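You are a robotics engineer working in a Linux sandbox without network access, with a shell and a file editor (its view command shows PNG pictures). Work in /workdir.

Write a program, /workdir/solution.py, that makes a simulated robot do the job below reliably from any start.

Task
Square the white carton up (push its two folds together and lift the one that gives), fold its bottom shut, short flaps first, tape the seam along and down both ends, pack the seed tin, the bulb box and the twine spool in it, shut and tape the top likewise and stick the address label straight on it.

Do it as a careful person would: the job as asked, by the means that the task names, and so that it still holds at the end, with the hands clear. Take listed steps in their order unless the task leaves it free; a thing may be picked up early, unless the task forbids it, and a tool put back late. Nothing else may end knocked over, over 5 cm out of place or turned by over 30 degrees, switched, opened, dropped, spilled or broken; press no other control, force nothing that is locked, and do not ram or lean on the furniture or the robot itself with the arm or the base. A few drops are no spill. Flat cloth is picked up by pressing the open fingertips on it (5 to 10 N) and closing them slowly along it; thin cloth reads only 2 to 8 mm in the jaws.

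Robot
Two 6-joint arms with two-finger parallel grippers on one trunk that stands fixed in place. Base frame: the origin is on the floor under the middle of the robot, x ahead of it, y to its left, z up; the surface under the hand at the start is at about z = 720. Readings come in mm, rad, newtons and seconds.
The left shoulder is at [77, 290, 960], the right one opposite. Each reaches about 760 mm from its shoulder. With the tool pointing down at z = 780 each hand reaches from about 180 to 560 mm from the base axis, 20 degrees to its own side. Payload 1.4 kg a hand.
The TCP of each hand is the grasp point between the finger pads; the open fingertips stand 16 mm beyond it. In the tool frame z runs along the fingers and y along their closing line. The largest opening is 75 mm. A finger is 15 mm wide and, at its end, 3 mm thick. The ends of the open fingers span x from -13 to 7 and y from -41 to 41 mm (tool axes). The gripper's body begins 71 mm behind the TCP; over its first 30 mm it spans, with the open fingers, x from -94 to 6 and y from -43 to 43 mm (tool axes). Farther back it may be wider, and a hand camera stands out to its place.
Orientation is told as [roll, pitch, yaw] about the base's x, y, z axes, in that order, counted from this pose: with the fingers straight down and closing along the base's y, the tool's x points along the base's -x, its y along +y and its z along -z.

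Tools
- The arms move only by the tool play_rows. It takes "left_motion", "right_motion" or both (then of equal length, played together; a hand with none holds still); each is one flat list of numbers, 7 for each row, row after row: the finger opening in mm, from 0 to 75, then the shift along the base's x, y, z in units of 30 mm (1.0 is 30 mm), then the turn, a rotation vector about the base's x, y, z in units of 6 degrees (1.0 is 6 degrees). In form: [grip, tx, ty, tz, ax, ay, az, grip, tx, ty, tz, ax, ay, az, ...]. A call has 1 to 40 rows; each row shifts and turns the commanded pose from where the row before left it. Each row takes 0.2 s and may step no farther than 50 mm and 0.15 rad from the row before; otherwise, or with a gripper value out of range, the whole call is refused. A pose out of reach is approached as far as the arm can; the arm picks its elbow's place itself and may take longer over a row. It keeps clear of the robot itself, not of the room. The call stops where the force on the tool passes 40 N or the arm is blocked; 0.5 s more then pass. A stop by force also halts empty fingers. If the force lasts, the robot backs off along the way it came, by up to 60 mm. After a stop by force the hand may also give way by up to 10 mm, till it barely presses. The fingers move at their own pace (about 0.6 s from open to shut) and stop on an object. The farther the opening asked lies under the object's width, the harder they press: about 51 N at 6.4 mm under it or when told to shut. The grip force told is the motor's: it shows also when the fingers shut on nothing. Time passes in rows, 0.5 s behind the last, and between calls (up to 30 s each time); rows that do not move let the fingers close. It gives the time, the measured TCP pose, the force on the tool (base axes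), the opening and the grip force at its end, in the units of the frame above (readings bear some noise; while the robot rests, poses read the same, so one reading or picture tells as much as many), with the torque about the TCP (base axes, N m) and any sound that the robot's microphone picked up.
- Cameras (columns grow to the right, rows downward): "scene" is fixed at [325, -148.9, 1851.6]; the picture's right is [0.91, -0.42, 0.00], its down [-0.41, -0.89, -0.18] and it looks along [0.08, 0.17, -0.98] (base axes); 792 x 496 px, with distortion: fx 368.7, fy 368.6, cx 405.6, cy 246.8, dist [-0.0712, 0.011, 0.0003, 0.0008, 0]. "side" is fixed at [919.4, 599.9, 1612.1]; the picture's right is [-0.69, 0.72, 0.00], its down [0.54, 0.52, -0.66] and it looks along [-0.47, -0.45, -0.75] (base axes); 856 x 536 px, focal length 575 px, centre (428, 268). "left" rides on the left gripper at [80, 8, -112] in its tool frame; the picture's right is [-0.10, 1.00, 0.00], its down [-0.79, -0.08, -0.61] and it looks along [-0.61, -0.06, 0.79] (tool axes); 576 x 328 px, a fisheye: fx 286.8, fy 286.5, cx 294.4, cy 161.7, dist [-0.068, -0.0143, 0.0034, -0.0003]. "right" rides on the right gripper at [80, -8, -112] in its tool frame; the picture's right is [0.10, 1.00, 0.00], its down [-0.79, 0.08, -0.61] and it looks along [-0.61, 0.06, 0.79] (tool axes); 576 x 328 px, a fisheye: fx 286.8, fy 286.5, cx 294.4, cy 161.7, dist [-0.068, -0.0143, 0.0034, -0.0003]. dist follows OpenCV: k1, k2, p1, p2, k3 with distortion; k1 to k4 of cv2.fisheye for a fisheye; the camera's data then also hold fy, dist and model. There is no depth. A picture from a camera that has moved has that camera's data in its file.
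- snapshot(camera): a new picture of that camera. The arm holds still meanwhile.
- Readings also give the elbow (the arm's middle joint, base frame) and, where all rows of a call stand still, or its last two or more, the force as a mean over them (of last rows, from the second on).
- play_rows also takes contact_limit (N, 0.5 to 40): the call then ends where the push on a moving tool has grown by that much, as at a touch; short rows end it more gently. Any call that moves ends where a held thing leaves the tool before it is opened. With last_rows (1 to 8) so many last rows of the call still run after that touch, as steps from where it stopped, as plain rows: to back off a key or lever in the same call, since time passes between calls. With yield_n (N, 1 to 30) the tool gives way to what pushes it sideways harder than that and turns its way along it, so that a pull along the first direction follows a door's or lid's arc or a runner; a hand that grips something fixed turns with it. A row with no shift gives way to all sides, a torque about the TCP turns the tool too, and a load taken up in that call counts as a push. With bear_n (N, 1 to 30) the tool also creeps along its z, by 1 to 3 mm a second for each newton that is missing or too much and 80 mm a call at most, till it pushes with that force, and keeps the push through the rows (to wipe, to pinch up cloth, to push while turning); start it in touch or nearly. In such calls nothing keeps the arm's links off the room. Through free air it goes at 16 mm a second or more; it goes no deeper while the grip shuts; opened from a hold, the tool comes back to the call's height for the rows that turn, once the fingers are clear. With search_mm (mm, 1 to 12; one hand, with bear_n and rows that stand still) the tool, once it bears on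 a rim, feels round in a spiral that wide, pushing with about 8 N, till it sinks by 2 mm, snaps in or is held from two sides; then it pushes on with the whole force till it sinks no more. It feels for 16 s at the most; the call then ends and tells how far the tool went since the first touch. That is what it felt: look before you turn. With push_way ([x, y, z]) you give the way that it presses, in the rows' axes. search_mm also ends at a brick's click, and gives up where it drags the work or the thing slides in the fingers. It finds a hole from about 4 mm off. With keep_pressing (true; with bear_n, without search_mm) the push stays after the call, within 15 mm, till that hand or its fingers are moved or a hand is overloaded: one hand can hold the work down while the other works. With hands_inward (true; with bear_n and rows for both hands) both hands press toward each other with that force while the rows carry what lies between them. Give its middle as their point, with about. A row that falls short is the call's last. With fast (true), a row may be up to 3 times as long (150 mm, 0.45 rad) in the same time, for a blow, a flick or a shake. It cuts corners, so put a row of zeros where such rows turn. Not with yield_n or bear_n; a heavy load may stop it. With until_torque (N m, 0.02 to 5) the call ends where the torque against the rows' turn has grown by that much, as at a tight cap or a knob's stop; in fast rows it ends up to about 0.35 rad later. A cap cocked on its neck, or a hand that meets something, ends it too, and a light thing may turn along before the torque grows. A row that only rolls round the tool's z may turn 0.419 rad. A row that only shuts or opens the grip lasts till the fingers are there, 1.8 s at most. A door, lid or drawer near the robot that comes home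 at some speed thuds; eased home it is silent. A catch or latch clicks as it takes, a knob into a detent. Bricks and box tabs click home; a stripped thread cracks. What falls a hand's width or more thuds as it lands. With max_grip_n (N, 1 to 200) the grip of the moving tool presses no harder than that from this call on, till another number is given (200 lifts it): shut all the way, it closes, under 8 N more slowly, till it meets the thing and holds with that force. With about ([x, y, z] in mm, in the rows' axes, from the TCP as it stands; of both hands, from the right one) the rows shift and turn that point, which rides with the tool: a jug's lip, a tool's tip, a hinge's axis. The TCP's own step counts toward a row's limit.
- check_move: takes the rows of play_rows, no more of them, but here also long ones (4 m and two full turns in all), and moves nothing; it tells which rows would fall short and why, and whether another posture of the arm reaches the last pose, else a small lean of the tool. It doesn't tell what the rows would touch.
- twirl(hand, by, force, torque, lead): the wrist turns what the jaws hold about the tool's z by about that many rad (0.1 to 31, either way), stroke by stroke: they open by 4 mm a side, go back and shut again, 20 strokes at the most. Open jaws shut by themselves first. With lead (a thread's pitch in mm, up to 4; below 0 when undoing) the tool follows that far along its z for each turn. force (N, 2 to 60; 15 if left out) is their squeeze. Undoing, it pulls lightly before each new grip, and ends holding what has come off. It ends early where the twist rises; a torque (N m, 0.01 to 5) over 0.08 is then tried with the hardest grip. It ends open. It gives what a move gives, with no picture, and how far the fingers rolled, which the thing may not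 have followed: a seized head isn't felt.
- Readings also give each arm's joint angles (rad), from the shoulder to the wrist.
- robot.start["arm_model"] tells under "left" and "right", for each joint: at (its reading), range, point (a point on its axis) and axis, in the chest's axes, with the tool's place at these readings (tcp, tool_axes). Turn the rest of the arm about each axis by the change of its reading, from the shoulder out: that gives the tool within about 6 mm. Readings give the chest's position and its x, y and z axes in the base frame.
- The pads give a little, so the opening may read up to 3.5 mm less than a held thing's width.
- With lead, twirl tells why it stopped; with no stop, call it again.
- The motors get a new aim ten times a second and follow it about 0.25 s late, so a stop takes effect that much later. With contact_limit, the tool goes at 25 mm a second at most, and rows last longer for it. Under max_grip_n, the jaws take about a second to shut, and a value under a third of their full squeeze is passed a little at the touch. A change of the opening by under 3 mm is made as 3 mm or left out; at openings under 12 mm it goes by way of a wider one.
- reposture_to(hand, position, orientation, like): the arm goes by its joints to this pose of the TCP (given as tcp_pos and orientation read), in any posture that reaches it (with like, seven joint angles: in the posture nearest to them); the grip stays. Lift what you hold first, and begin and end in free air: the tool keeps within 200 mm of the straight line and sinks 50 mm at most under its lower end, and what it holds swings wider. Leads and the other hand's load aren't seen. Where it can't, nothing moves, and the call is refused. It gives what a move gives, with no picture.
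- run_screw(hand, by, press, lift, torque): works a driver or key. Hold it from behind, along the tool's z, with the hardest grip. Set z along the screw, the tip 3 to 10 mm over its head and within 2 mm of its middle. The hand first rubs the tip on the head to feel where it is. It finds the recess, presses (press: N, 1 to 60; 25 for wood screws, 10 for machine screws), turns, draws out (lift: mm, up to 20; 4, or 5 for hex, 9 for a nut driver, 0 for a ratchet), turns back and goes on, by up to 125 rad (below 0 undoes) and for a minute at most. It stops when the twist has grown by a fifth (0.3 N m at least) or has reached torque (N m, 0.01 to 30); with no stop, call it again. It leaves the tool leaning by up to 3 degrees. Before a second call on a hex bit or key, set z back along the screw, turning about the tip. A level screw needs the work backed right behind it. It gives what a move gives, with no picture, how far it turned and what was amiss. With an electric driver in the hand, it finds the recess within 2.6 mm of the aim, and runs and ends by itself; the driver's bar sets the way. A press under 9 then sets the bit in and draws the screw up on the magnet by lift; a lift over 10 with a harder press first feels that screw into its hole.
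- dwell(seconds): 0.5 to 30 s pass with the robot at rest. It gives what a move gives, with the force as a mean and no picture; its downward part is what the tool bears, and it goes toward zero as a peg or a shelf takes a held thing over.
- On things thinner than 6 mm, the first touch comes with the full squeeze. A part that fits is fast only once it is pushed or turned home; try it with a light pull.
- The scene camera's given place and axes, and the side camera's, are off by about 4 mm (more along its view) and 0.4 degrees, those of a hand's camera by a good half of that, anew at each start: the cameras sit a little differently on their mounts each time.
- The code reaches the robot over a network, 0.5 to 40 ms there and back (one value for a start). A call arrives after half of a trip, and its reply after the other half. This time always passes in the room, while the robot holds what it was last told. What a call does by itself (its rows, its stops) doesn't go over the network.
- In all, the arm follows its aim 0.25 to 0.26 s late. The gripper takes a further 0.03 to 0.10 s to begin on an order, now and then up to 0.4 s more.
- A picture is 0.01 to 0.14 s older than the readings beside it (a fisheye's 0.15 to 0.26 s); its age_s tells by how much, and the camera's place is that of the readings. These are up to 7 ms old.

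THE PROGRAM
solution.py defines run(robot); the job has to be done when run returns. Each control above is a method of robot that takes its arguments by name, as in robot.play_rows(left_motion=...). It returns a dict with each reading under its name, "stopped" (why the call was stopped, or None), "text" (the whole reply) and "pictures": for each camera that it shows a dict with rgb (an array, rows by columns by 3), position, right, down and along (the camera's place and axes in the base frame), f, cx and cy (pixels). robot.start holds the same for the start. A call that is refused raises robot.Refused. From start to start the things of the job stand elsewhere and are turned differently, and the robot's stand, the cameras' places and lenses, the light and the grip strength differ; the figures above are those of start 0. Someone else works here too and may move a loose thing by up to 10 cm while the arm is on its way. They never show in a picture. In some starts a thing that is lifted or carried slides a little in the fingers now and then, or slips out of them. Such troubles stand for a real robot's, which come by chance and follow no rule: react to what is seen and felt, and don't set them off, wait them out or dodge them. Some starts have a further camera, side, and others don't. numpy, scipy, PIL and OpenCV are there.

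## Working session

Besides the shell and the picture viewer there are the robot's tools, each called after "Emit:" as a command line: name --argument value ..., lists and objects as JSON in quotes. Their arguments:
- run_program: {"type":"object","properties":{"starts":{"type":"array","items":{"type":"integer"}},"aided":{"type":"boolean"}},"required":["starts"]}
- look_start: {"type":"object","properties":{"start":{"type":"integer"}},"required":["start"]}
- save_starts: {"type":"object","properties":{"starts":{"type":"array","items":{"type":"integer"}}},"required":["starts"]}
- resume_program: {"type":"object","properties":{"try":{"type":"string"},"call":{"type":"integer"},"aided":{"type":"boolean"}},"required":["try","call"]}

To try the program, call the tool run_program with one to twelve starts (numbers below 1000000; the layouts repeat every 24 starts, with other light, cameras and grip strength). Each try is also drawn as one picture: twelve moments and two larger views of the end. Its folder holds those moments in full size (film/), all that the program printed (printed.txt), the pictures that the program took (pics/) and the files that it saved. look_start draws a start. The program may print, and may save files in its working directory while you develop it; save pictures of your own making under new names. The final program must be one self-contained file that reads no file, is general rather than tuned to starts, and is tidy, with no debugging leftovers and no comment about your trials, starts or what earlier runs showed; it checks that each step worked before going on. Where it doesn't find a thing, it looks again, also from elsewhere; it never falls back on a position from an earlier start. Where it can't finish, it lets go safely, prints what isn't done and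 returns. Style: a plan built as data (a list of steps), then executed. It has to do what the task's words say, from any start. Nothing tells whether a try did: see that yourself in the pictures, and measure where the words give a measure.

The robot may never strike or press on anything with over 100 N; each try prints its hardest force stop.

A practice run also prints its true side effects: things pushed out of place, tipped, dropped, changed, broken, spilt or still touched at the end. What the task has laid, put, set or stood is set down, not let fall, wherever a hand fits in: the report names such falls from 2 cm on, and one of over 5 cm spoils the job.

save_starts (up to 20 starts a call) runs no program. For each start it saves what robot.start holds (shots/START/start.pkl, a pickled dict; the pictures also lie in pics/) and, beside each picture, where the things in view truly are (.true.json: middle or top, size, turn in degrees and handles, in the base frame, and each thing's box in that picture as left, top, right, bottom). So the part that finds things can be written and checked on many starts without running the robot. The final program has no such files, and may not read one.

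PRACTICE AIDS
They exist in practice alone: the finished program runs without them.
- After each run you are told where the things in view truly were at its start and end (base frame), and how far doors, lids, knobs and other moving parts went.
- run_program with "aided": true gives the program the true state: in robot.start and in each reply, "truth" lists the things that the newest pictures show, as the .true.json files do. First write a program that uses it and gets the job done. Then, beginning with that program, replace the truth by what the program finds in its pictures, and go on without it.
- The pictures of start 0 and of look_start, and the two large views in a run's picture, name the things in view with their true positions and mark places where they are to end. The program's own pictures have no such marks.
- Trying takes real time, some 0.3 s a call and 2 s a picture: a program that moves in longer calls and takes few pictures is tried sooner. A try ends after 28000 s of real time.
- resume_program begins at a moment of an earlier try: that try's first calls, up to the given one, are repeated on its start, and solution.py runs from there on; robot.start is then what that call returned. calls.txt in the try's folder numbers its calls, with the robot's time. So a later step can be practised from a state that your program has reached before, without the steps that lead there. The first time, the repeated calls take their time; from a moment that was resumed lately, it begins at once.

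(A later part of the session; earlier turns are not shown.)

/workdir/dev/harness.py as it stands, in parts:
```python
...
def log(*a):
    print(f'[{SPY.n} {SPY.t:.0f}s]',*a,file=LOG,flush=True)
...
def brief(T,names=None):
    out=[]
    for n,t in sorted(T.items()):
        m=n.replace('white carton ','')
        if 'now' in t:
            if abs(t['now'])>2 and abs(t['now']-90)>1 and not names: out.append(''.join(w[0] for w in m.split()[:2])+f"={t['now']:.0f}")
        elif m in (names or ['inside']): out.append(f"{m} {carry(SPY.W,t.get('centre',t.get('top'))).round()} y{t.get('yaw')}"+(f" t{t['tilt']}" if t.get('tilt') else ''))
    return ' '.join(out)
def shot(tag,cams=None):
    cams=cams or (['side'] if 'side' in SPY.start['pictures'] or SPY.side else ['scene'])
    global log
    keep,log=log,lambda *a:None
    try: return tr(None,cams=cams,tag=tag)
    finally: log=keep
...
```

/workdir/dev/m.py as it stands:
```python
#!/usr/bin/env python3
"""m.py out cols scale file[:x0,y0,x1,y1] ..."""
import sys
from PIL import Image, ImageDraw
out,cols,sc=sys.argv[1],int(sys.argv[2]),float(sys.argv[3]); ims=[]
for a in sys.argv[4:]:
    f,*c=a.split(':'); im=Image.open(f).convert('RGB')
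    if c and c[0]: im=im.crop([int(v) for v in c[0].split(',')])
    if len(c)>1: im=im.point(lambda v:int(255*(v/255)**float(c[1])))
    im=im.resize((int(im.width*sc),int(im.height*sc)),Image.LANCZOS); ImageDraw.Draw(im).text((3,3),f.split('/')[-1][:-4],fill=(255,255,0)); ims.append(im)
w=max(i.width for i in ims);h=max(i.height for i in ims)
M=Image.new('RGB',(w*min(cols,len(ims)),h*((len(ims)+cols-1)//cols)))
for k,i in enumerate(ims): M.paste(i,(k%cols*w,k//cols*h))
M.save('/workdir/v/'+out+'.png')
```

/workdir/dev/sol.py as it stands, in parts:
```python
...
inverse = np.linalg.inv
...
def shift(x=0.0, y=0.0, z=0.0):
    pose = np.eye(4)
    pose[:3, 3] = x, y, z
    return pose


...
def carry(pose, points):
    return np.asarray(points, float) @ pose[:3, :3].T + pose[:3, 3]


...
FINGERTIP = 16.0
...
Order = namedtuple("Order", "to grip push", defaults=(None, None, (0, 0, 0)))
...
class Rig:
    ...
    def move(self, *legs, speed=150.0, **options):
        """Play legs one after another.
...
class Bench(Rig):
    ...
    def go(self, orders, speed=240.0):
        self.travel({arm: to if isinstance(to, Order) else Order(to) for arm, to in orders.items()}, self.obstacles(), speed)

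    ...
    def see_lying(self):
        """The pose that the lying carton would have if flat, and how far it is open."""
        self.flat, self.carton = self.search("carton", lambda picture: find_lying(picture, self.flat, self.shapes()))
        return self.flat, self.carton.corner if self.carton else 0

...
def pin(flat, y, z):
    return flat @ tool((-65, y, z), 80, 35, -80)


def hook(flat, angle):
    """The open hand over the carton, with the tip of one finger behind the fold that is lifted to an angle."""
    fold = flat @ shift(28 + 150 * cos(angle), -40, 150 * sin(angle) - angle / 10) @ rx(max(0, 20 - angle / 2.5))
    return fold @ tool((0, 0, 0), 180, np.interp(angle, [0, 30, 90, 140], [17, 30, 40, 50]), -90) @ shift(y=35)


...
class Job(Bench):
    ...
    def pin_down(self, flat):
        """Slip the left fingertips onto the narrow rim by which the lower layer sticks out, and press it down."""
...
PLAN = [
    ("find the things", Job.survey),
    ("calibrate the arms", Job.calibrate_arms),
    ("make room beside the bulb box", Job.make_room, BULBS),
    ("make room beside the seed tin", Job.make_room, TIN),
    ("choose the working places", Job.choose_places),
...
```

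```bash
cd /workdir && cat dev/src/00_head.py dev/src/20_arm.py
```

```text
"""Set up a flat carton, pack it, tape it shut and label it, with two soft-jointed arms.

Lengths are in mm and angles in degrees (joint angles in rad). A pose is a 4 x 4 matrix.
"""
import re
from collections import namedtuple
from contextlib import suppress
from functools import lru_cache
from itertools import product

import cv2
import numpy as np
from scipy import ndimage
from scipy.optimize import least_squares
from scipy.spatial.distance import cdist
from scipy.spatial.transform import Rotation

TABLE = 720.0
X, Y, Z = np.eye(3)
inverse = np.linalg.inv
norm = np.linalg.norm


class Failed(Exception):
    """A step did not work."""


# ---------------------------------------------------------------- geometry

def unit(vector):
    vector = np.asarray(vector, float)
    return vector / (norm(vector, axis=-1, keepdims=True) + 1e-12)


def wrap(angle, period=360.0):
    return (angle + period / 2) % period - period / 2


def sin(angle):
    return np.sin(np.radians(angle))


def cos(angle):
    return np.cos(np.radians(angle))


def bearing(vector):
    return np.degrees(np.arctan2(vector[1], vector[0]))


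def shift(x=0.0, y=0.0, z=0.0):
    pose = np.eye(4)
    pose[:3, 3] = x, y, z
    return pose


def rx(angle):
    c, s = cos(angle), sin(angle)
    return np.array([[1, 0, 0, 0], [0, c, -s, 0], [0, s, c, 0], [0, 0, 0, 1.0]])


def ry(angle):
    c, s = cos(angle), sin(angle)
    return np.array([[c, 0, s, 0], [0, 1, 0, 0], [-s, 0, c, 0], [0, 0, 0, 1.0]])


def rz(angle):
    c, s = cos(angle), sin(angle)
    return np.array([[c, -s, 0, 0], [s, c, 0, 0], [0, 0, 1, 0], [0, 0, 0, 1.0]])


def twist(six):
    """The pose made of a shift and a rotation vector."""
    pose = shift(*six[:3])
    pose[:3, :3] = cv2.Rodrigues(np.radians(np.asarray(six[3:], float)))[0]
    return pose


def nudged(pose, six):
    """The pose shifted, and turned about its own origin, in the base's axes."""
    result = shift(*(pose[:3, 3] + six[:3]))
    result[:3, :3] = twist(six)[:3, :3] @ pose[:3, :3]
    return result


def difference(start, end):
    """The six numbers that nudge one pose onto the other."""
    turn = Rotation.from_matrix(end[:3, :3] @ start[:3, :3].T).as_rotvec(degrees=True)
    return np.r_[end[:3, 3] - start[:3, 3], turn]


def between(start, end, part):
    return nudged(start, difference(start, end) * part)


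def close(pose, other, distance, turn):
    """Whether two poses agree, as seen from above."""
    off = difference(pose, other)
    return norm(off[:2]) < distance and abs(off[5]) < turn


def carry(pose, points):
    return np.asarray(points, float) @ pose[:3, :3].T + pose[:3, 3]


def on_table(x, y, yaw):
    return shift(x, y, TABLE) @ rz(yaw)
# ---------------------------------------------------------------- arms

JOINT_LOW = np.array([-2.583, -1.536, 0.035, -1.536, 0.035, -2.059])
JOINT_HIGH = np.array([3.019, 2.059, 3.054, 1.536, 3.107, 2.059])
UPPER_ARM, FOREARM, ELBOW_KINK = 264.0, np.hypot(245, 60), np.arctan2(60, 245)
FLANGE = shift(166.3, 0, -44) @ ry(90)
STIFFNESS = np.array([80.0, 80, 80, 10, 10, 10])          # of the motors, N m / rad
GIVE = np.radians([0.07, 0.07, 0.08, 0.55, 0.55, 0.55])   # behind the motors, rad / N m
BACKLASH = np.radians([0.15, 0, 0, 0, 0.1, 0.12])
FRICTION = np.radians([0.35, 0.35, 0.35, 0.85, 0.85, 0.7])  # how far each joint stays behind its command
GEARING = np.radians([0.14, 0.135, 0.16, 0.4, 0.4, 0.4])  # how much farther for each N m that it bears
DROOP = np.radians([0.1, 0.2, 0.2, 0.05, 0.1, 0.05])
LEAD = np.array([0, 0, 0, 0.7, 0.4, 0.4])                 # rows by which the wrist trails the other joints
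FINGERTIP = 16.0
PARKED = np.array([-1.0, -0.25, 1.95, 0.95, 1.57, 0.0])


def tool(tip, heading=0.0, tilt=0.0, roll=0.0):
    """The hand with its fingertips at a point, tilted from upright to point toward a heading."""
    return shift(*tip) @ rz(heading) @ ry(-tilt) @ rz(roll) @ ry(180) @ shift(z=-FINGERTIP)


# What an arm does in one leg: where to (a pose or joint angles), the finger opening, the push at the end.
Order = namedtuple("Order", "to grip push", defaults=(None, None, (0, 0, 0)))
# One moment of a leg: the joint angles, the way in which each joint goes, the push, the finger opening.
Stage = namedtuple("Stage", "q way push grip")


class Arm:
    """One arm: its kinematics, its errors as calibrated, and what it was last told."""

    def __init__(self, name, side):
        self.name, self.side = name, side
        self.base = np.array([60, 300 * side, 960.0])
        self.mount = shift(79.55, 7.75 * side, -112) @ rz(5.6 * side) @ ry(-37.8) @ rz(90)
        self.errors = np.zeros(15)      # joint zeros, the base's place, the camera's mount
        self.friction = FRICTION
        self.trim = np.zeros((2, 6))    # friction and bias beyond the usual, at the present place
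        self.unload()
        self.push = np.zeros(3)
        self.grip = 75.0
        self.way = np.zeros(6)          # the direction in which each joint last moved
        self.aim = self.sent = self.joints = self.width = self.force = None

    def unload(self):
        self.load = (0.0, np.zeros(3))  # weight in N and its place in the tool frame
        self.held = np.zeros((0, 4))    # the shape of what the hand holds
        self.taken = None               # its name, the place it came from, and the grasp
        self.point = Z * FINGERTIP      # where pushes act, in the tool frame

    def links(self, q):
        """The frames of the six joints and of the tool."""
        a, s = np.degrees(q), self.side
        frames = [shift(*self.base) @ rz(-s * a[0])]
        for step in (shift(20) @ ry(a[1]), shift(z=UPPER_ARM) @ ry(a[2] - 90), shift(245, 0, 60) @ ry(a[3]),
                     shift(74) @ rz(s * (a[4] - 90)), rx(-s * a[5]), FLANGE):
            frames.append(frames[-1] @ step)
        return frames

    def solve(self, pose):
        """Nominal joint angles for a pose, and their margin to the limits (negative: out of reach)."""
        wrist = carry(pose, [-44, 0, -166.3]) - self.base
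        yaw = bearing(wrist)
        fingers = (rz(-yaw) @ pose)[:3, 2]
        pitch = np.radians(wrap(bearing([fingers[0], -fingers[2]]) - 60) + 60)
        swing = np.arcsin(np.clip(fingers[1], -1, 1))
        out, up = norm(wrist[:2]) - 20 - 74 * np.cos(pitch), wrist[2] + 74 * np.sin(pitch)
        bend = (out ** 2 + up ** 2 - UPPER_ARM ** 2 - FOREARM ** 2) / (2 * UPPER_ARM * FOREARM)
        elbow = np.arccos(np.clip(bend, -1, 0.995))
        shoulder = np.arctan2(out, up) - np.arctan2(FOREARM * np.sin(elbow), UPPER_ARM + FOREARM * np.cos(elbow))
        rest = (rz(yaw) @ ry(np.degrees(pitch)) @ rz(np.degrees(swing))).T @ pose @ ry(-90)
        q = np.array([-self.side * np.radians(yaw), shoulder, elbow + ELBOW_KINK,
                      pitch + np.pi / 2 - shoulder - elbow - ELBOW_KINK, np.pi / 2 + self.side * swing,
                      -self.side * np.arctan2(rest[2, 1], rest[1, 1])])
        return q, min((q - JOINT_LOW).min(), (JOINT_HIGH - q).min(), 2 * (0.98 - bend))

    def jacobian(self, frames, point):
        """How a point of the tool moves with each joint, in m / rad."""
        axes = np.array([-self.side * frames[0][:3, 2], frames[1][:3, 1], frames[2][:3, 1], frames[3][:3, 1],
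                         self.side * frames[4][:3, 2], -self.side * frames[5][:3, 0]])
        return np.cross(axes, point - np.array([frame[:3, 3] for frame in frames[:6]])) / 1000

    def load_torque(self, frames):
        return -self.load[0] * self.jacobian(frames, carry(frames[6], self.load[1]))[:, 2]

    def sag(self, q):
        """How far gravity bends each joint beyond its motor's reading."""
        frames = self.links(q)
        torque = self.load_torque(frames)
        for weight, link, place in ((12, 2, (0, 0, 0)), (6, 3, (0, 0, 0)), (5, 4, (0, 0, 0)), (7, 6, (-40, 0, -105))):
            torque[:link] -= weight * self.jacobian(frames, carry(frames[link], place))[:link, 2]
        return torque * GIVE

    def true_pose(self, bent, errors=None):
        errors = self.errors if errors is None else errors
        return shift(*errors[6:9]) @ self.links(bent + np.radians(errors[:6]))[6]

    def camera_pose(self, bent, errors=None):
        errors = self.errors if errors is None else errors
        return self.true_pose(bent, errors) @ nudged(self.mount, errors[9:15])

    def joints_for(self, pose):
        """The motor angles that truly bring the tool to a pose, and their margin."""
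        q, margin = self.solve(shift(*-self.errors[6:9]) @ pose)
        q = q - np.radians(self.errors[:6]) - self.sag(q)
        return q, min(margin + 0.1, (q - JOINT_LOW).min(), (JOINT_HIGH - q).min(), q[2] - ELBOW_KINK - 0.2)

    def shape(self, q, opening):
        """The forearm, the wrist and the hand as balls."""
        frames = [shift(*self.errors[6:9]) @ frame for frame in self.links(q + np.radians(self.errors[:6]))]
        return np.vstack([moved(frames[2], FOREARM_SHAPE), moved(frames[4], WRIST_SHAPE),
                          moved(self.true_pose(q + self.sag(q)), np.vstack([hand_shape(opening), self.held]))])

    @property
    def bent(self):
        return self.joints + self.sag(self.joints) - BACKLASH * self.way

    @property
    def pose(self):
        """Where the tool is."""
        return self.true_pose(self.bent)

    @property
    def goal(self):
        """Where the tool was last sent."""
        return self.true_pose(self.aim + self.sag(self.aim))

    @property
    def parked(self):
        return norm(self.aim - PARKED) < 0.01

    @property
    def tip(self):
        return carry(self.pose, self.point)

    @property
    def lag(self):
        """How far the fingertips are held back from their goal."""
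        return carry(self.goal, self.point) - self.tip

    def view(self, target, heading, tilt, roll, distance):
        """The pose from which the hand's camera sees a point just ahead of the fingers."""
        hand = tool((0, 0, 0), heading, tilt, roll)
        eye = target - hand[:3, :3] @ unit([-0.42, 0, 0.9]) * distance
        return shift(*(eye - (hand @ self.mount)[:3, 3])) @ hand

    def ease(self, poses, opening, blocks):
        """How easily the arm takes some poses: the least of its room in mm and its joints' margin in 0.01 rad."""
        joints, margins = zip(*map(self.joints_for, poses))
        if min(margins) < 0:
            return 100 * min(margins) - 10
        return min(100 * min(margins), *(gap(self.shape(q, opening), blocks) for q in joints))

    def choose(self, options, poses, opening, blocks, enough=14):
        """The first option whose poses come easily enough, or else the easiest."""
        best = (-np.inf, None)
        for option in options:
            best = max(best, (self.ease(poses(option), opening, blocks), option), key=lambda pair: pair[0])
            if best[0] >= enough:
                break
        if best[0] < -18:
            raise Failed(f"the {self.name} hand has no reach or no room")
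        return best[1]

    def route(self, end, opening, blocks, other):
        """Eleven sets of joint angles that lead to others, clear of blocks and the other arm."""
        chance = np.random.default_rng(0)

        def room(q):
            balls = self.shape(q, opening)
            return min(gap(balls, blocks), apart(balls, other) - 10, norm(balls[7, :2] - self.base[:2]) - 70)

        def escape(q):
            """Short steps from a tight place into the open."""
            way = [q]
            for _ in range(4):
                if room(q) < 38:
                    steps = q + unit(chance.normal(size=(40, 6))) * [0.08, 0.08, 0.08, 0.12, 0.12, 0.1]
                    q = max([q, *steps.clip(JOINT_LOW + 0.03, JOINT_HIGH - 0.03)],
                            key=lambda step: room(step) + room((way[-1] + step) / 2))
                way.append(q)
            return way
        out, back = escape(self.aim), escape(end)
        wanted, best = min(36, room(out[-1]), room(back[-1])) - 4, (-np.inf, None)
        for spread in np.linspace(0, 0.7, 200):
            via = chance.normal(size=6) * [0.7, 0.7, 0.7, 0.7, 0.7, 1] - [0, 0.8, 0.2, 0, 0, 0]
            via = np.clip((out[-1] + back[-1]) / 2 + spread * via, JOINT_LOW + [0.2, 0.2, 0.6, 0.1, 0.2, 0.1], JOINT_HIGH - 0.15)
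            least = wanted
            for part, q in product(np.linspace(0.07, 1, 12), (out[-1], back[-1])):
                least = min(least, room(q + (via - q) * part))
                if least <= best[0]:
                    break
            else:
                best = least, via
                if least == wanted:
                    break
        if best[0] < min(8, wanted - 8):
            raise Failed(f"the {self.name} arm finds no free way")
        return np.array([*out, best[1], *back[::-1]])

    def leg(self, start, target, count):
        """Joint angles along a straight leg to a pose, or to other joint angles."""
        parts = np.arange(1, count + 1) / count
        if target.ndim == 1:
            return [start + (target - start) * part for part in parts]
        origin = self.true_pose(start + self.sag(start))
        whole = difference(origin, target)
        path = [self.joints_for(nudged(origin, whole * part)) for part in parts]
        if min(margin for _, margin in path) < -0.12:
            raise Failed(f"the {self.name} hand cannot reach {target[:3, 3].round()}")
        return [q for q, _ in path]

    def command(self, stage):
        """The pose to ask for so that the joints, against friction and load, come to their angles and give a push."""
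        frames = self.links(stage.q)
        torque = self.jacobian(frames, carry(frames[6], self.point)) @ stage.push
        friction = self.friction + self.trim[0] + GEARING * abs(torque - self.sag(stage.q) / GIVE)
        q = stage.q + friction * stage.way + self.trim[1] - DROOP + (torque - self.load_torque(frames)) / STIFFNESS
        return self.links(np.clip(q, JOINT_LOW + 0.01, JOINT_HIGH - 0.01))[6]

    def slackened(self, stage):
        """The stage with friction bearing part of the load, where the command is far enough off to seem blocked."""
        frames = self.links(stage.q)
        if self.load[0] < 2 or norm((self.command(stage) - frames[6])[:3, 3]) < 42:
            return stage
        return stage._replace(way=0.4 * np.sign(self.load_torque(frames).round(2)))

    def follow(self, order, count):
        """The stages of one leg; the first only takes up the friction."""
        path = np.array([self.aim] + self.leg(self.aim, self.aim if order.to is None else order.to, count))
        pushes = np.linspace(self.push, self.push if order.to is None else order.push, count + 1)
        steps = np.diff(path, axis=0)
        self.aim, self.push = path[-1], pushes[-1]
        self.grip = self.grip if order.grip is None else float(order.grip)
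        stages = []
        for q, came, goes, push in zip(path, [steps[0], *steps], [0, *steps[1:], 0], pushes):
            self.way = np.clip(self.way + came / np.radians(0.15), -1, 1)
            stages.append(Stage(q + LEAD * goes, self.way, push, self.grip))
        return stages

    def learn(self):
        """Trim the commands by what the joints lack of their aim, and set out for the rest."""
        lack = np.clip(self.aim - self.joints, -0.015, 0.015)
        lack *= abs(lack) > 0.0015
        self.trim = np.clip(self.trim + [lack * self.way / 2, lack * abs(self.way) / 2], -0.012, 0.012)
        self.way = np.where(lack, np.sign(lack), self.way)

    def duration(self, order, speed):
        """The rows that a leg needs."""
        rows = 0 if order.grip is None else abs(order.grip - self.grip) / 25
        if order.to is not None:
            whole = difference(self.goal, order.to if order.to.ndim == 2 else self.true_pose(order.to))
            rows = max(rows, max(norm(whole[:3]), 3 * norm(whole[3:])) / (0.2 * speed))
        return int(np.ceil(rows))


class Rig:
    """Both arms and the cameras."""

    def __init__(self, robot):
        self.robot = robot
        self.left, self.right = self.arms = Arm("left", 1), Arm("right", -1)
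        self.read(robot.start)
        for arm in self.arms:
            arm.aim, arm.sent = arm.joints, arm.links(arm.joints)[6]

    def read(self, reply):
        for arm in self.arms:
            arm.joints = np.delete(reply[arm.name + "_joint angles"], 2)
            arm.width = reply[arm.name + "_width"]
            arm.force = np.array(reply[arm.name + "_ft_force"])
        return reply

    def wait(self, seconds=0.5):
        self.read(self.robot.dwell(seconds=seconds))

    def send(self, arm, q):
        """Command joint angles by an absolute order, so that the arm's command is known."""
        pose = arm.links(q)[6]
        angles = Rotation.from_matrix((pose @ ry(180))[:3, :3]).as_euler("xyz")
        with suppress(self.robot.Refused):
            self.read(self.robot.reposture_to(hand=arm.name, position=pose[:3, 3].tolist(), orientation=angles.tolist(),
                                              like=np.insert(q, 2, 0).tolist()))
        arm.sent = pose

    def anchor(self, arm, q):
        self.send(arm, q)
        arm.aim, arm.way, arm.push = q, np.zeros(6), np.zeros(3)

    def move(self, *legs, speed=150.0, **options):
        """Play legs one after another.

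        A leg maps arms to an Order or just its target, and may set its own "speed" in mm/s or least "rows".
        """
        moving = [arm for arm in self.arms if any(arm in leg for leg in legs)]
        stages = [stage for leg in legs for stage in self.stages(moving, leg, leg.get("speed", speed), leg is legs[0])]
        hitches = 0
        while stages:
            rows, numbers = self.call_rows(moving, stages)
            motions = {arm.name + "_motion": rows[:, i].ravel().tolist() for i, arm in enumerate(moving)}
            reply = self.read(self.robot.play_rows(**motions, **options))
            last = re.search(r"(?:out of reach|stopped in).*?row (\d+)", reply["text"])
            reached = numbers[int(last[1]) - 1 if last else -1]
            hitches += bool(last)
            if reply["stopped"] or hitches > 3:
                for arm, stage in zip(moving, stages[reached]):
                    arm.grip = stage.grip
                for arm in self.arms:
                    self.anchor(arm, arm.joints)
                raise Failed(reply["stopped"] or "a pose is out of reach")
            for arm, stage in zip(moving, stages[reached]) if last else ():
                self.send(arm, arm.solve(arm.command(stage))[0])
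            stages = stages[reached + 1:]

    @staticmethod
    def stages(moving, leg, speed, from_rest):
        """The stages of one leg for all moving arms, whose aims are brought up to date."""
        orders = [leg.get(arm, Order()) for arm in moving]
        orders = [order if isinstance(order, Order) else Order(order) for order in orders]
        count = max(leg.get("rows", 1), *(arm.duration(order, speed) for arm, order in zip(moving, orders)))
        ways = np.array([arm.way for arm in moving])
        stages = list(zip(*(arm.follow(order, count) for arm, order in zip(moving, orders))))
        turning = abs(ways - [stage.way for stage in stages[0]]).max() > 1
        return stages if from_rest or turning else stages[1:]

    @staticmethod
    def call_rows(moving, stages):
        """The rows of one call, for as many stages as fit in, and the number of the stage that each row belongs to."""
        rows, numbers = [], []

        def add(stage):
            steps = np.array([difference(arm.sent, arm.command(own)) for arm, own in zip(moving, stage)])
            parts = int(max(norm(steps[:, :3], axis=1).max() / 49, norm(steps[:, 3:], axis=1).max() / 8.5)) + 1
            rows.extend([np.c_[[own.grip for own in stage], steps / parts / [30, 30, 30, 6, 6, 6]]] * parts)
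            numbers.extend([number] * parts)
            for arm, step in zip(moving, steps):
                arm.sent = nudged(arm.sent, step)
        for number, stage in enumerate(stages):
            add(stage)
            if len(rows) >= 32:
                break
        slack = [arm.slackened(own) for arm, own in zip(moving, stage)]
        if any(a is not b for a, b in zip(slack, stage)):
            for ending in (stage, stage, slack):
                add(ending)
        return np.array(rows), numbers

    def travel(self, orders, blocks, speed=240.0):
        """Take hands through free air by their joints, together where they keep apart."""
        ways = {arm: np.tile(arm.aim, (11, 1)) for arm in self.arms}
        for arm, order in orders.items():
            other, arm.trim = self.arms[arm is self.left], np.zeros((2, 6))
            end = order.to if order.to.ndim == 1 else arm.joints_for(order.to)[0]
            ways[arm] = arm.route(end.clip(JOINT_LOW + 0.03, JOINT_HIGH - 0.03), max(arm.grip, order.grip or 0), blocks,
                                  other.shape(ways[other][-1], other.grip))
        sweeps = [[arm.shape(q, 75) for q in np.linspace(way[:-1], way[1:], 5, axis=1).reshape(-1, 6)]
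                  for arm, way in ways.items()]
        distances = [apart(*pair) for pair in zip(*sweeps)]
        together = min(distances) >= min(40, distances[0], distances[-1]) - 2
        for group in [orders] if together else [[arm] for arm in orders]:
            self.move(*({arm: Order(ways[arm][i], orders[arm].grip if i > 4 else None) for arm in group}
                        for i in range(1, 11) if i == 5 or any((ways[arm][i] != ways[arm][i - 1]).any() for arm in group)),
                      speed=speed)

    def shut(self, force, *arms):
        self.move({**{arm: Order(grip=0) for arm in arms}, "rows": 6}, max_grip_n=force)

    def settle(self, *arms, within=1.2):
        """Bring hands that hang in free air closer to their goals."""
        for _ in range(4):
            self.wait()
            off = [arm for arm in arms if norm(arm.lag) > within]
            if not off:
                return
            for arm in off:
                arm.learn()
            self.move({arm: Order() for arm in off})

    def touch(self, arm, pose, force):
        """Land the fingertips gently, then press; tell how much higher than planned they rest."""
        self.move({arm: shift(z=15) @ pose}, {arm: shift(z=-2) @ pose, "speed": 25}, {arm: Order(pose, push=-force * Z), "rows": 3})
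        return -arm.lag[2]

    def scene(self):
        return Picture(self.robot.snapshot(camera="scene")["pictures"]["scene"])

    def glance(self, *arms):
        """Pictures from hand cameras, once the arms have come to rest."""
        self.wait()
        return [Picture(self.robot.snapshot(camera=arm.name)["pictures"][arm.name], arm.camera_pose(arm.bent))
                for arm in arms]
```

Emit:
resume_program --try "087_start2" --call 110 --aided true

```text
start 2: the program ran to its end; ended at 425 s after 138 calls; force stops 0; side effects: gc carton front bottom is still touched; picture: runs/088_start2/film.png
truly, at the start (base frame, mm): seed tin middle [529.0, -301.0, 734.0], turned 159.0 degrees; white carton inside top [451.0, 83.0, 798.0], turned -78.0 degrees; bulb box middle [563.0, -451.0, 740.0], turned -104.0 degrees; twine spool middle [387.0, 560.0, 740.0], turned 30.0 degrees; address label middle [658.0, -243.0, 795.0], turned -115.0 degrees; white carton left bottom flap middle [405.0, 104.0, 728.0], turned to 0.0 degrees (shut 90.0, open 0.0); white carton front bottom flap middle [408.0, 74.0, 722.0], turned to 0.0 degrees (shut 90.0, open 0.0); white carton back bottom flap middle [440.0, -73.0, 731.0], turned to 0.0 degrees (shut 90.0, open 0.0); white carton left wall middle [488.0, 122.0, 728.0], turned to 2.0 degrees (shut 90.0, open 0.0); white carton back wall middle [527.0, -54.0, 731.0], turned to 178.0 degrees (shut 90.0, open 0.0); white carton left top flap middle [571.0, 140.0, 728.0], turned to 0.0 degrees (shut 90.0, open 0.0); white carton front top flap middle [581.0, 112.0, 722.0], turned to 0.0 degrees (shut 90.0, open 0.0); white carton back top flap middle [614.0, -35.0, 731.0], turned to 0.0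 degrees (shut 90.0, open 0.0); label feeder middle [681.0, -254.0, 757.0], turned -115.0 degrees; red tape gun middle [575.0, 375.0, 749.0], turned 7.0 degrees
truly, at the end (base frame, mm): seed tin middle [529.0, -301.0, 734.0], turned 159.0 degrees; white carton inside top [492.0, 101.0, 799.0], turned -91.0 degrees; bulb box middle [480.0, -456.0, 740.0], turned -89.0 degrees; twine spool middle [387.0, 560.0, 740.0], turned 30.0 degrees; address label middle [658.0, -243.0, 795.0], turned -115.0 degrees; white carton front bottom flap middle [448.0, 102.0, 722.0], turned to -0.0 degrees (shut 90.0, open 0.0); white carton left bottom flap middle [452.0, 132.0, 728.0], turned to 0.4 degrees (shut 90.0, open 0.0); white carton back wall middle [536.0, -49.0, 731.0], turned to 178.0 degrees (shut 90.0, open 0.0); white carton back bottom flap middle [447.0, -48.0, 731.0], turned to 0.5 degrees (shut 90.0, open 0.0); white carton left wall middle [537.0, 131.0, 728.0], turned to 2.0 degrees (shut 90.0, open 0.0); white carton back top flap middle [624.0, -50.0, 731.0], turned to 0.2 degrees (shut 90.0, open 0.0); white carton left top flap middle [622.0, 130.0, 728.0], turned to 0.0 degrees (shut 90.0, open 0.0); white carton front top flap middle [626.0, 100.0, 722.0], turned to 0.0 degrees (shut 90.0, open 0.0); label feeder middle [681.0, -254.0, 757.0], turned -115.0 degrees; red tape gun middle [553.0, 482.0, 749.0], turned -59.0 degrees; carton leaflet middle [900.0, 92.0, 853.0], turned -100.0 degrees
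truly, parts that move: white carton left bottom flap turns from 90 (shut) to 0 (open) degrees: 0 at the start, 0 to 0.5 on the way, 0.4 at the end; white carton front bottom flap turns from 90 (shut) to 0 (open) degrees: 0 at the start, -0.1 to 0 on the way, -0 at the end; white carton back bottom flap turns from 90 (shut) to 0 (open) degrees: 0 at the start, 0 to 0.5 on the way, 0.5 at the end; white carton left wall turns from 90 (shut) to 0 (open) degrees: 2 at the start, 2 to 8.4 on the way, 2 at the end; white carton back wall turns from 90 (shut) to 0 (open) degrees: 178 at the start, 171.6 to 178 on the way, 178 at the end; white carton left top flap turns from 90 (shut) to 0 (open) degrees: 0 at the start, 0 to 0 on the way, 0 at the end; white carton front top flap turns from 90 (shut) to 0 (open) degrees: 0 at the start, 0 to 0 on the way, 0 at the end; white carton back top flap turns from 90 (shut) to 0 (open) degrees: 0 at the start, 0 to 0.2 on the way, 0.2 at the end
```

```bash
cd /workdir && cat runs/088_start2/log.txt | cut -c1-260; tail -20 runs/088_start2/trace.txt | cut -c1-250; cat dev/build.py; cat dev/harness.py
```

```text
[110 170s] == step 7 exp
[111 170s] flat
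[113 180s] touch 0.8
[143 225s] X 20 17 5 [176.3 -40.8   2.4] [175.1 -40.8  17.3] [172.6] [178.0] inside [490. 102. 799.] y-92.0
[149 238s] X 20 17 8 [175.  -42.8   2.2] [173.3 -42.3  15.4] [173.5] [178.0] inside [491. 103. 799.] y-91.0
[155 250s] X 20 25 5 [175.5 -39.2   3.7] [174.5 -40.3  16.3] [173.1] [178.0] inside [491. 103. 799.] y-91.0
[161 262s] X 10 17 5 [175.4 -39.4   1. ] [173.5 -40.2  16.6] [172.2] [178.0] inside [491. 103. 799.] y-91.0
[167 273s] X 0 17 3 [175.8 -41.5  -0.2] [173.4 -42.   15.1] [172.7] [178.0] inside [491. 103. 799.] y-91.0
[173 284s] X 0 25 3 [175.4 -37.    0.4] [172.7 -38.3  17.6] [171.8] [178.0] inside [491. 103. 799.] y-91.0
[179 296s] X 0 32 3 [175.1 -38.   -0.3] [173.4 -39.4  15.6] [172.5] [178.0] inside [492. 103. 799.] y-91.0
[185 307s] X 0 12 3 [175.  -42.8  -0.2] [173.8 -44.2  14.3] [172.5] [178.0] inside [492. 103. 799.] y-91.0
[191 319s] X -10 17 3 [176.3 -27.3   4.5] [173.2 -28.5  16.5] [173.4] [178.0] inside [492. 103. 799.] y-91.0
[197 330s] X -10 25 3 [175.2 -33.1   1.8] [173.  -37.6  14.4] [173.4] [178.0] inside [492. 103. 799.] y-91.0
[203 341s] X 0 17 4 [174.8 -39.5  -0.7] [172.7 -40.1  16.2] [172.1] [178.0] inside [492. 103. 799.] y-91.0
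[209 353s] X 0 25 4 [174.6 -36.5   0.6] [172.7 -37.7  14.9] [172.7] [178.0] inside [493. 103. 799.] y-91.0
[215 364s] X 0 32 4 [174.7 -36.3   1. ] [172.4 -37.6  17.2] [172.1] [178.0] inside [493. 103. 799.] y-91.0
[221 376s] X 0 17 5 [174.5 -40.   -0.5] [172.2 -39.8  17.2] [172.0] [178.0] inside [493. 103. 799.] y-91.0
[227 387s] X 0 25 5 [174.4 -36.1  -0.1] [171.8 -37.2  17.7] [171.6] [178.0] inside [493. 103. 799.] y-91.0
[233 399s] X 0 32 5 [173.6 -38.8   0.3] [171.2 -39.4  17.2] [172.1] [178.0] inside [493. 103. 798.] y-91.0
[234 400s] TEXT ['right hand out of reach, approached as far as the arm can: row 5 (row 5: joint 4 at its end (1 is at the shoulder); short by 10.0 mm and 0.017 rad)']
[241 412s] X -10 17 5 [172.4 -33.7   0.8] [169.  -26.4  14.7] [176.0] [178.0] inside [493. 103. 799.] y-91.0
[247 424s] X 20 17 5 [175.  -41.5   2.8] [173.5 -42.2  15.3] [173.2] [178.0] inside [493. 103. 799.] y-91.0
[248 425s] == end 8
217 369s exp 8 r [ 488. -148.  720.] lag[ 0. -1.  2.] a2 w70
218 371s exp 9 r [ 488. -145.  737.] lag[-0. -4.  3.] a1 w70
220 376s exp 11 r [ 495. -139.  757.] lag[-7.  3. -2.] a1 w70
222 379s exp 7 r [ 489. -168.  719.] lag[-0.  4.  2.] a1 w70
223 381s exp 8 r [ 492. -148.  720.] lag[-4. -2.  1.] a1 w70
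224 382s exp 9 r [ 491. -145.  738.] lag[-3. -5.  2.] a1 w70
226 387s exp 11 r [ 494. -141.  756.] lag[-6.  5. -1.] a0 w70
228 390s exp 7 r [ 487. -167.  720.] lag[1. 4. 1.] a1 w70
229 392s exp 8 r [ 489. -147.  720.] lag[-1. -2.  1.] a1 w70
230 394s exp 9 r [ 489. -144.  737.] lag[-1. -5.  3.] a1 w70
232 399s exp 11 r [ 495. -140.  753.] lag[-6.  4.  2.] a0 w70
     ['right hand out of reach, approached as far as the arm can: row 5 (row 5: joint 4 at its end (1 is at the shoulder); short by 10.0 mm and 0.017 rad)']
236 403s exp 7 r [ 492. -163.  720.] lag[-3. -0.  1.] a1 w70
237 405s exp 8 r [ 495. -146.  721.] lag[-7. -4.  0.] a3 w70
238 407s exp 9 r [ 502. -142.  735.] lag[-13.  -7.   5.] a4 w70
240 412s exp 11 r [ 493. -136.  756.] lag[-4.  0. -1.] a1 w70
242 415s exp 7 r [ 488. -164.  722.] lag[ 0.  1. -1.] a0 w70
243 417s exp 8 r [ 487. -148.  723.] lag[ 2. -1. -2.] a1 w70
244 419s exp 9 r [ 486. -147.  735.] lag[ 2. -3.  5.] a1 w70
246 424s exp 11 r [ 494. -140.  756.] lag[-6.  4. -1.] a1 w70
#!/usr/bin/env python3
"""build.py final | build.py dev [exp.py] [from=RUN:STEP] [until=STEP]"""
import sys,glob
src='\n\n'.join(open(f).read() for f in sorted(glob.glob('/workdir/dev/src/*.py')))
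open('/workdir/dev/sol.py','w').write(src)
if len(sys.argv)>1:
    if sys.argv[1]=='dev':
        opt=dict(a.split('=',1) for a in sys.argv[2:] if '=' in a)
        src+='\n\nOPT=%r\n'%opt+open('/workdir/dev/harness.py').read()
        for a in sys.argv[2:]:
            if '=' not in a: src+='\n'+open(a).read()
    open('/workdir/solution.py','w').write(src)
compile(src,'solution.py','exec')
# ================= dev harness
import pickle, os, sys, traceback, copy
np.set_printoptions(precision=1,suppress=True,linewidth=200)
LOG=open('log.txt','w')
def log(*a):
    print(f'[{SPY.n} {SPY.t:.0f}s]',*a,file=LOG,flush=True)
class Spy:
    def __init__(s,robot): s.r=robot; s.start=robot.start; s.Refused=robot.Refused; s.n=0; s.t=0; s.truth={}; s.calls=[]; s.k=0; s.W=np.eye(4)
    def __getattr__(s,name):
        def call(**k):
            s.n+=1
            try: r=getattr(s.r,name)(**k)
            except s.Refused as e: log('REFUSED',name,e); raise
            s.t=r.get('time_s',s.t)
            if name=='snapshot':
                s.fresh={t['name']:t for t in r.get('truth',[])}; s.truth.update(s.fresh)
            if r.get('stopped'): log('STOP',r['stopped'])
            if name!='snapshot':
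                extra=[l for l in r['text'].split('\n') if not l.startswith(('left_','right_','time_s','chest','left joints','right joints','stops so far','stopped in'))]
                if extra: print('    ',extra,file=TRACE,flush=True)
                if [l for l in extra if not l.startswith('heard') or 'thud' in l]: log('TEXT',extra)
            s.calls.append((s.n,name,k,{a:b for a,b in r.items() if a not in('pictures','text')}))
            return r
        return call
SPY=None
def tr(job,*names,cams=('scene','side'),tag=''):
    """picture(s) + truth in the program's frame"""
    from PIL import Image
    T={}
    for c in cams:
        r=SPY.snapshot(camera=c); T.update(SPY.fresh); d=r['pictures'][c]; im=d['rgb']
        if c in('scene','side'):
            p=Picture(d); ctr=np.array(FOCUS,float); u,v=p.project(ctr); h=p.focal[0]*FOCUS_R/norm(p.pose[:3,3]-ctr)
            up=p.project(ctr+[30,0,0])-[u,v]; ang=bearing(up)+90 if c=='scene' else 0
            M=cv2.getRotationMatrix2D((float(u),float(v)),float(ang),200/h); M[:,2]+=[200-u,200-v]; im=cv2.warpAffine(im,M,(400,400),flags=cv2.INTER_CUBIC)
        else: im=im[::-1,::-1]
        os.makedirs('v',exist_ok=True); Image.fromarray(im).save(f'v/{SPY.k:03d}_{tag}_{c}.png')
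    SPY.k+=1; out=[]
    for n,t in T.items():
        m=n.replace('white carton ','')
        if 'now' in t and 'angles' in names and abs(t['now'])>.5: out.append(''.join(w[0] for w in m.split()[:2])+f"={t['now']:g}")
    out.sort()
    for n,t in T.items():
        m=n.replace('white carton ','')
        if m in names: out.append(f"| {m} {carry(SPY.W,t.get('centre',t.get('top')))} yaw {t.get('yaw')} tilt {t.get('tilt')} {t.get('foot_top_z','')}"+(f" h{carry(SPY.W,t['handles'][0])}" if 'handles' in t else ''))
    log(f'#{SPY.k-1}',tag,*out); return T
FOCUS=[460,0,800]; FOCUS_R=290
def st(job,tag=''):
    log(tag,*[f'{a.name[0]} tip{a.tip} lag{a.lag} w{a.width} F{a.force};' for a in job.arms if norm(a.aim-PARKED)>.01])
def gauge(job):
    T=SPY.start.get('truth')
    if T:
        t={t['name']:t for t in T}['white carton inside']; F=shift(*t['top'][:2],TABLE)@rz(t['yaw'])@shift(75,44.3); SPY.W=job.flat@inverse(F)
    log('errors',job.left.errors,job.right.errors,'flat',job.flat[:2,3],bearing(job.flat[:,0]))
def brief(T,names=None):
    out=[]
    for n,t in sorted(T.items()):
        m=n.replace('white carton ','')
        if 'now' in t:
            if abs(t['now'])>2 and abs(t['now']-90)>1 and not names: out.append(''.join(w[0] for w in m.split()[:2])+f"={t['now']:.0f}")
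        elif m in (names or ['inside']): out.append(f"{m} {carry(SPY.W,t.get('centre',t.get('top'))).round()} y{t.get('yaw')}"+(f" t{t['tilt']}" if t.get('tilt') else ''))
    return ' '.join(out)
def shot(tag,cams=None):
    cams=cams or (['side'] if 'side' in SPY.start['pictures'] or SPY.side else ['scene'])
    global log
    keep,log=log,lambda *a:None
    try: return tr(None,cams=cams,tag=tag)
    finally: log=keep
def wrap_method(cls,name,after):
    f=getattr(cls,name)
    def g(self,*a,**k):
        r=f(self,*a,**k); after(self,r,*a,**k); return r
    setattr(cls,name,g)
def told(j,*a,**k):
    c=j.carton; log('carton',c.pose[:2,3].round(),round(bearing(c.pose[:,0]),1),'c',round(c.corner),np.int32(c.flaps[:4]),getattr(find_carton,'last',''),'|',brief(SPY.fresh))
TRUE={TIN:TIN,BULBS:BULBS,SPOOL:SPOOL,GUN:'red tape gun',LABEL:'address label'}
def told_thing(j,p,name):
    p=p@shift(-141,50) if name==GUN else p; log('see',p[:2,3].round(),round(bearing(p[:,0])),'|',brief(SPY.fresh,[TRUE[name]]))
def moved_note(j,r,*legs,**k):
    f=sys._getframe(2)
    while f.f_code.co_name in('travel','go','shut','park','g','bring','settle'): f=f.f_back
    name=f.f_code.co_name; arms=[a for a in j.arms if any(a in l for l in legs)]
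    print(SPY.n,f'{SPY.t:.0f}s',name,f.f_lineno-f.f_code.co_firstlineno,*[f'{a.name[0]} {a.tip.round()} lag{a.lag.round()} a{norm(difference(a.pose,a.goal)[3:]):.0f} w{a.width:.0f}' for a in arms],file=TRACE,flush=True)
    if name in OPT.get('film','').split(','): print('   #',SPY.k,brief(T:=shot(name,OPT.get('cams','').split(',') if 'cams' in OPT else None)),brief(T,OPT.get('watch','-').replace('_',' ').split(',')),file=TRACE,flush=True)
FITS=[]; _fc=find_carton
def find_carton(picture,guesses,balls):
    c=_fc(picture,guesses,balls); FITS.append(dict(n=SPY.n,guesses=freeze(list(guesses)),balls=balls,found=freeze(c),truth=SPY.fresh,W=SPY.W)); return c
_tp=taped
def taped(*a):
    r=_tp(*a); log('taped',round(r,2)); return r
_fp=find_print
def find_print(*a):
    r=_fp(*a); log('print',r,round(find_print.last,2),brief(SPY.fresh,['address label','inside'])); return r
TRACE=open('trace.txt','w')
def run(robot):
    global SPY
    SPY=Spy(robot); first=0; SPY.side='side' in robot.start['pictures']
    wrap_method(Job,'see_carton',told); wrap_method(Job,'glimpse',told); wrap_method(Job,'see_lying',lambda j,r:told(j) if j.carton else log('flat')); wrap_method(Job,'touch',lambda j,r,*a:log('touch',round(r,1))); wrap_method(Job,'see',told_thing); wrap_method(Job,'move',moved_note); wrap_method(Job,'inside',lambda j,r,n:log('inside',r,brief(SPY.fresh,[TIN,BULBS,SPOOL]))); wrap_method(Job,'land_roller',lambda j,*a:log('rise',round(j.rise,1)))
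    rec=Job.recover
    def recover(j):
        e=sys.exc_info()[1]; log('TROUBLE',str(e)[:90],[f'{f.name}:{f.lineno}' for f in traceback.extract_tb(e.__traceback__)[1:] if f.name!='g']); shot('trouble',['scene']+['side']*SPY.side)
        try: rec(j)
        except Exception as e2: log('RECOVER FAILED',e2); raise
    Job.recover=recover
    if 'from' in OPT:
        d,k=OPT['from'].split(':'); first=int(k)
        state=pickle.load(open(__import__('glob').glob(f'/workdir/runs/{d}*/state{first}.pkl')[0],'rb'))
        job=Job.__new__(Job); job.__dict__.update(thaw(state['job'])); job.robot=SPY
        job.left,job.right=job.arms=Arm('left',1),Arm('right',-1)
        for a,s in zip(job.arms,state['arms']): a.__dict__.update(s)
        for k,v in Job(SPY).__dict__.items() if 'left_width' in robot.start else (): job.__dict__.setdefault(k,v)
        SPY.n,SPY.W,SPY.t,SPY.side=state['n'],state['W'],state['t'],state['side']
    else: job=Job(SPY)
    for i,step in enumerate(PLAN+[None]):
        if i<first: continue
        if i>first: job.wait()
        pickle.dump(dict(job=freeze({k:v for k,v in job.__dict__.items() if k not in('robot','left','right','arms')}),arms=[a.__dict__ for a in job.arms],n=SPY.n,W=SPY.W,t=SPY.t,side=SPY.side),open(f'state{i}.pkl','wb'))
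        if step is None or str(i)==OPT.get('until'): log('== end',i); break
        log('== step',i,step[0])
        try:
            if 'retry' in OPT: attempt(job,*step,tries=int(OPT['retry']))
            else: step[1](job,*step[2:])
            if i==1: gauge(job)
        except Exception as e:
            log('EXC',repr(e),[f'{f.name}:{f.lineno}' for f in traceback.extract_tb(e.__traceback__)[1:] if f.name!='g']); print('EXC',i,e); shot('exc',['scene']+['side']*SPY.side); break
    pickle.dump(FITS,open('fits.pkl','wb')); pickle.dump(SPY.calls,open('calls.pkl','wb'))
def freeze(v):
    if isinstance(v,(Carton,Block)): return ('@'+type(v).__name__,tuple(v))
    if isinstance(v,dict): return {k:freeze(x) for k,x in v.items()}
    return [freeze(x) for x in v] if isinstance(v,list) else v
def thaw(v):
    if isinstance(v,tuple) and v and isinstance(v[0],str) and v[0][0]=='@': return globals()[v[0][1:]](*v[1])
    if isinstance(v,dict): return {k:thaw(x) for k,x in v.items()}
    return [thaw(x) for x in v] if isinstance(v,list) else v
```

```bash
cd /workdir && cat > dev/x2.py <<'EOF'
def exp(self):
    left,right=self.arms; flat,_=self.see_lying(); inward=-flat[:3,0]; right.point=np.array([0,-35,FINGERTIP])
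    def behind(back, up): return shift(*-back * inward + up * Z) @ hook(flat, 0)
    def lifted(angle, force): return {right: Order(hook(flat, angle), push=force * inward), "speed": np.clip(angle, 25, 70)}
    self.go({left: Order(pin(flat, -145, 60), 0), right: Order(behind(14, 80), 70)})
    self.pin_down(flat)
    self.move({right: behind(14, 8)}, {right: Order(behind(12, 1), push=-2 * Z), "rows": 4}, speed=70)
    self.move({left: Order(pin(flat, -117, 4), push=-17 * Z - 2 * inward), right: Order(behind(-2, 1), push=6 * inward - Z), "rows": 6})
    for a,f in zip((7, 18, 32, 50, 72, 95), (5, 5, 4, 3, 2, 2)):
        self.move(lifted(a,f)); T=shot(f'a{a}',['scene','right']); w=[t['now'] for n,t in T.items() if 'wall' in n and 'now' in t]
        log('X',a,carry(inverse(flat),right.tip),carry(inverse(flat),left.tip),w,brief(T,['inside']))
PLAN[7]=('exp',exp)
EOF
python3 dev/build.py dev dev/x2.py from=087_start2:7 until=8; grep -h -A12 "== step 7" runs/087_start{2,5,7}/log.txt | cut -c1-200 | head -50
```

```text
[110 170s] == step 7 square the carton up
[111 170s] flat
[113 180s] touch 0.6
[130 219s] flat
[130 219s] TROUBLE the carton did not open ['square_up:1474']
[133 219s] flat
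[135 230s] touch 0.5
[150 267s] flat
[150 267s] TROUBLE the carton did not open ['square_up:1474']
[153 267s] flat
[155 278s] touch 0.7
[172 318s] flat
[172 318s] TROUBLE the carton did not open ['square_up:1474']
--
[93 152s] == step 7 square the carton up
[94 152s] flat
[96 162s] touch 0.5
[115 203s] flat
[115 203s] TROUBLE the carton did not open ['square_up:1474']
[118 203s] flat
[120 215s] touch 0.6
[135 253s] flat
[135 253s] TROUBLE the carton did not open ['square_up:1474']
[138 253s] flat
[140 264s] touch 0.5
[160 307s] flat
[160 307s] TROUBLE the carton did not open ['square_up:1474']
--
[110 174s] == step 7 square the carton up
[111 174s] flat
[113 184s] touch -0.5
[130 223s] flat
[130 223s] TROUBLE the carton did not open ['square_up:1474']
[133 223s] flat
[135 234s] touch 0.5
[155 276s] flat
[155 276s] TROUBLE the carton did not open ['square_up:1474']
[158 276s] flat
[160 287s] touch -0.0
[177 326s] flat
[177 326s] TROUBLE the carton did not open ['square_up:1474']
```

Emit:
resume_program --try "087_start2" --call 110 --aided true

```text
start 2: the program ran to its end; ended at 210 s after 33 calls; force stops 0; side effects: gc carton front bottom is still touched; picture: runs/089_start2/film.png
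truly, at the start (base frame, mm): seed tin middle [529.0, -301.0, 734.0], turned 159.0 degrees; white carton inside top [451.0, 83.0, 798.0], turned -78.0 degrees; bulb box middle [563.0, -451.0, 740.0], turned -104.0 degrees; twine spool middle [387.0, 560.0, 740.0], turned 30.0 degrees; address label middle [658.0, -243.0, 795.0], turned -115.0 degrees; white carton left bottom flap middle [405.0, 104.0, 728.0], turned to 0.0 degrees (shut 90.0, open 0.0); white carton front bottom flap middle [408.0, 74.0, 722.0], turned to 0.0 degrees (shut 90.0, open 0.0); white carton back bottom flap middle [440.0, -73.0, 731.0], turned to 0.0 degrees (shut 90.0, open 0.0); white carton left wall middle [488.0, 122.0, 728.0], turned to 2.0 degrees (shut 90.0, open 0.0); white carton back wall middle [527.0, -54.0, 731.0], turned to 178.0 degrees (shut 90.0, open 0.0); white carton left top flap middle [571.0, 140.0, 728.0], turned to 0.0 degrees (shut 90.0, open 0.0); white carton front top flap middle [581.0, 112.0, 722.0], turned to 0.0 degrees (shut 90.0, open 0.0); white carton back top flap middle [614.0, -35.0, 731.0], turned to 0.0 degrees (shut 90.0, open 0.0); label feeder middle [681.0, -254.0, 757.0], turned -115.0 degrees; red tape gun middle [575.0, 375.0, 749.0], turned 7.0 degrees
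truly, at the end (base frame, mm): white carton middle [533.0, 100.0, 722.0], turned -92.0 degrees; seed tin middle [529.0, -301.0, 734.0], turned 159.0 degrees; white carton inside top [489.0, 101.0, 799.0], turned -92.0 degrees; bulb box middle [480.0, -456.0, 740.0], turned -89.0 degrees; twine spool middle [387.0, 560.0, 740.0], turned 30.0 degrees; address label middle [658.0, -243.0, 795.0], turned -115.0 degrees; white carton front bottom flap middle [445.0, 103.0, 722.0], turned to -0.1 degrees (shut 90.0, open 0.0); white carton left bottom flap middle [449.0, 133.0, 728.0], turned to 0.0 degrees (shut 90.0, open 0.0); white carton left wall middle [534.0, 130.0, 728.0], turned to 2.2 degrees (shut 90.0, open 0.0); white carton back bottom flap middle [440.0, -47.0, 731.0], turned to 0.1 degrees (shut 90.0, open 0.0); white carton back wall middle [529.0, -50.0, 731.0], turned to 177.8 degrees (shut 90.0, open 0.0); white carton right wall middle [528.0, -80.0, 725.0], turned to 2.2 degrees (shut 90.0, open 0.0); white carton left top flap middle [619.0, 127.0, 728.0], turned to 0.0 degrees (shut 90.0, open 0.0); white carton front top flap middle [622.0, 97.0, 722.0], turned to 0.0 degrees (shut 90.0, open 0.0); white carton back top flap middle [618.0, -53.0, 731.0], turned to 0.1 degrees (shut 90.0, open 0.0); label feeder middle [681.0, -254.0, 757.0], turned -115.0 degrees
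truly, parts that move: white carton left bottom flap turns from 90 (shut) to 0 (open) degrees: 0 at the start, 0 to 0 on the way, 0 at the end; white carton front bottom flap turns from 90 (shut) to 0 (open) degrees: 0 at the start, -0.1 to 0 on the way, -0.1 at the end; white carton back bottom flap turns from 90 (shut) to 0 (open) degrees: 0 at the start, 0 to 0.1 on the way, 0.1 at the end; white carton left wall turns from 90 (shut) to 0 (open) degrees: 2 at the start, 2 to 15.8 on the way, 2.2 at the end; white carton back wall turns from 90 (shut) to 0 (open) degrees: 178 at the start, 164.2 to 178 on the way, 177.8 at the end; white carton left top flap turns from 90 (shut) to 0 (open) degrees: 0 at the start, 0 to 0 on the way, 0 at the end; white carton front top flap turns from 90 (shut) to 0 (open) degrees: 0 at the start, 0 to 0 on the way, 0 at the end; white carton back top flap turns from 90 (shut) to 0 (open) degrees: 0 at the start, 0 to 0.1 on the way, 0.1 at the end
```

```bash
cd /workdir && cat runs/089_start2/log.txt | cut -c1-260; ls runs/089_start2/v; python3 dev/m.py v/a.png 3 0.8 runs/089_start2/v/*right.png
```

```text
[110 170s] == step 7 exp
[111 170s] flat
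[113 180s] touch 1.2
[127 199s] X 7 [173.5 -41.3  15.5] [ -65.2 -125.1    0.6] [6.5, 173.5, 6.5] inside [490. 103. 799.] y-92.0
[130 201s] X 18 [169.6 -41.3  39.9] [ -65.2 -125.1    0.6] [15.8, 164.2, 15.8] inside [490. 103. 799.] y-92.0
[133 203s] X 32 [136.  -37.4  83.7] [ -64.9 -125.2    0.5] [2.2, 177.8, 2.2] inside [490. 103. 799.] y-92.0
[136 205s] X 50 [110.8 -36.  115.7] [ -64.9 -125.1    0.5] [2.2, 177.8, 2.2] inside [490. 103. 799.] y-92.0
[139 207s] X 72 [ 65.1 -37.  141.5] [ -64.9 -125.1    0.5] [2.2, 177.8, 2.2] inside [490. 103. 799.] y-92.0
[142 209s] X 95 [  7.9 -39.8 143.5] [ -64.9 -125.1    0.5] [2.2, 177.8, 2.2] inside [490. 103. 799.] y-92.0
[143 210s] == end 8
000_a7_right.png
000_a7_scene.png
001_a18_right.png
001_a18_scene.png
002_a32_right.png
002_a32_scene.png
003_a50_right.png
003_a50_scene.png
004_a72_right.png
004_a72_scene.png
005_a95_right.png
005_a95_scene.pngTraceback (most recent call last):
  File "/workdir/dev/m.py", line 14, in <module>
    M.save('/workdir/v/'+out+'.png')
    ~~~~~~^^^^^^^^^^^^^^^^^^^^^^^^^^
    fp = builtins.open(filename, "w+b")
FileNotFoundError: [Errno 2] No such file or directory: '/workdir/v/v/a.png.png'
```

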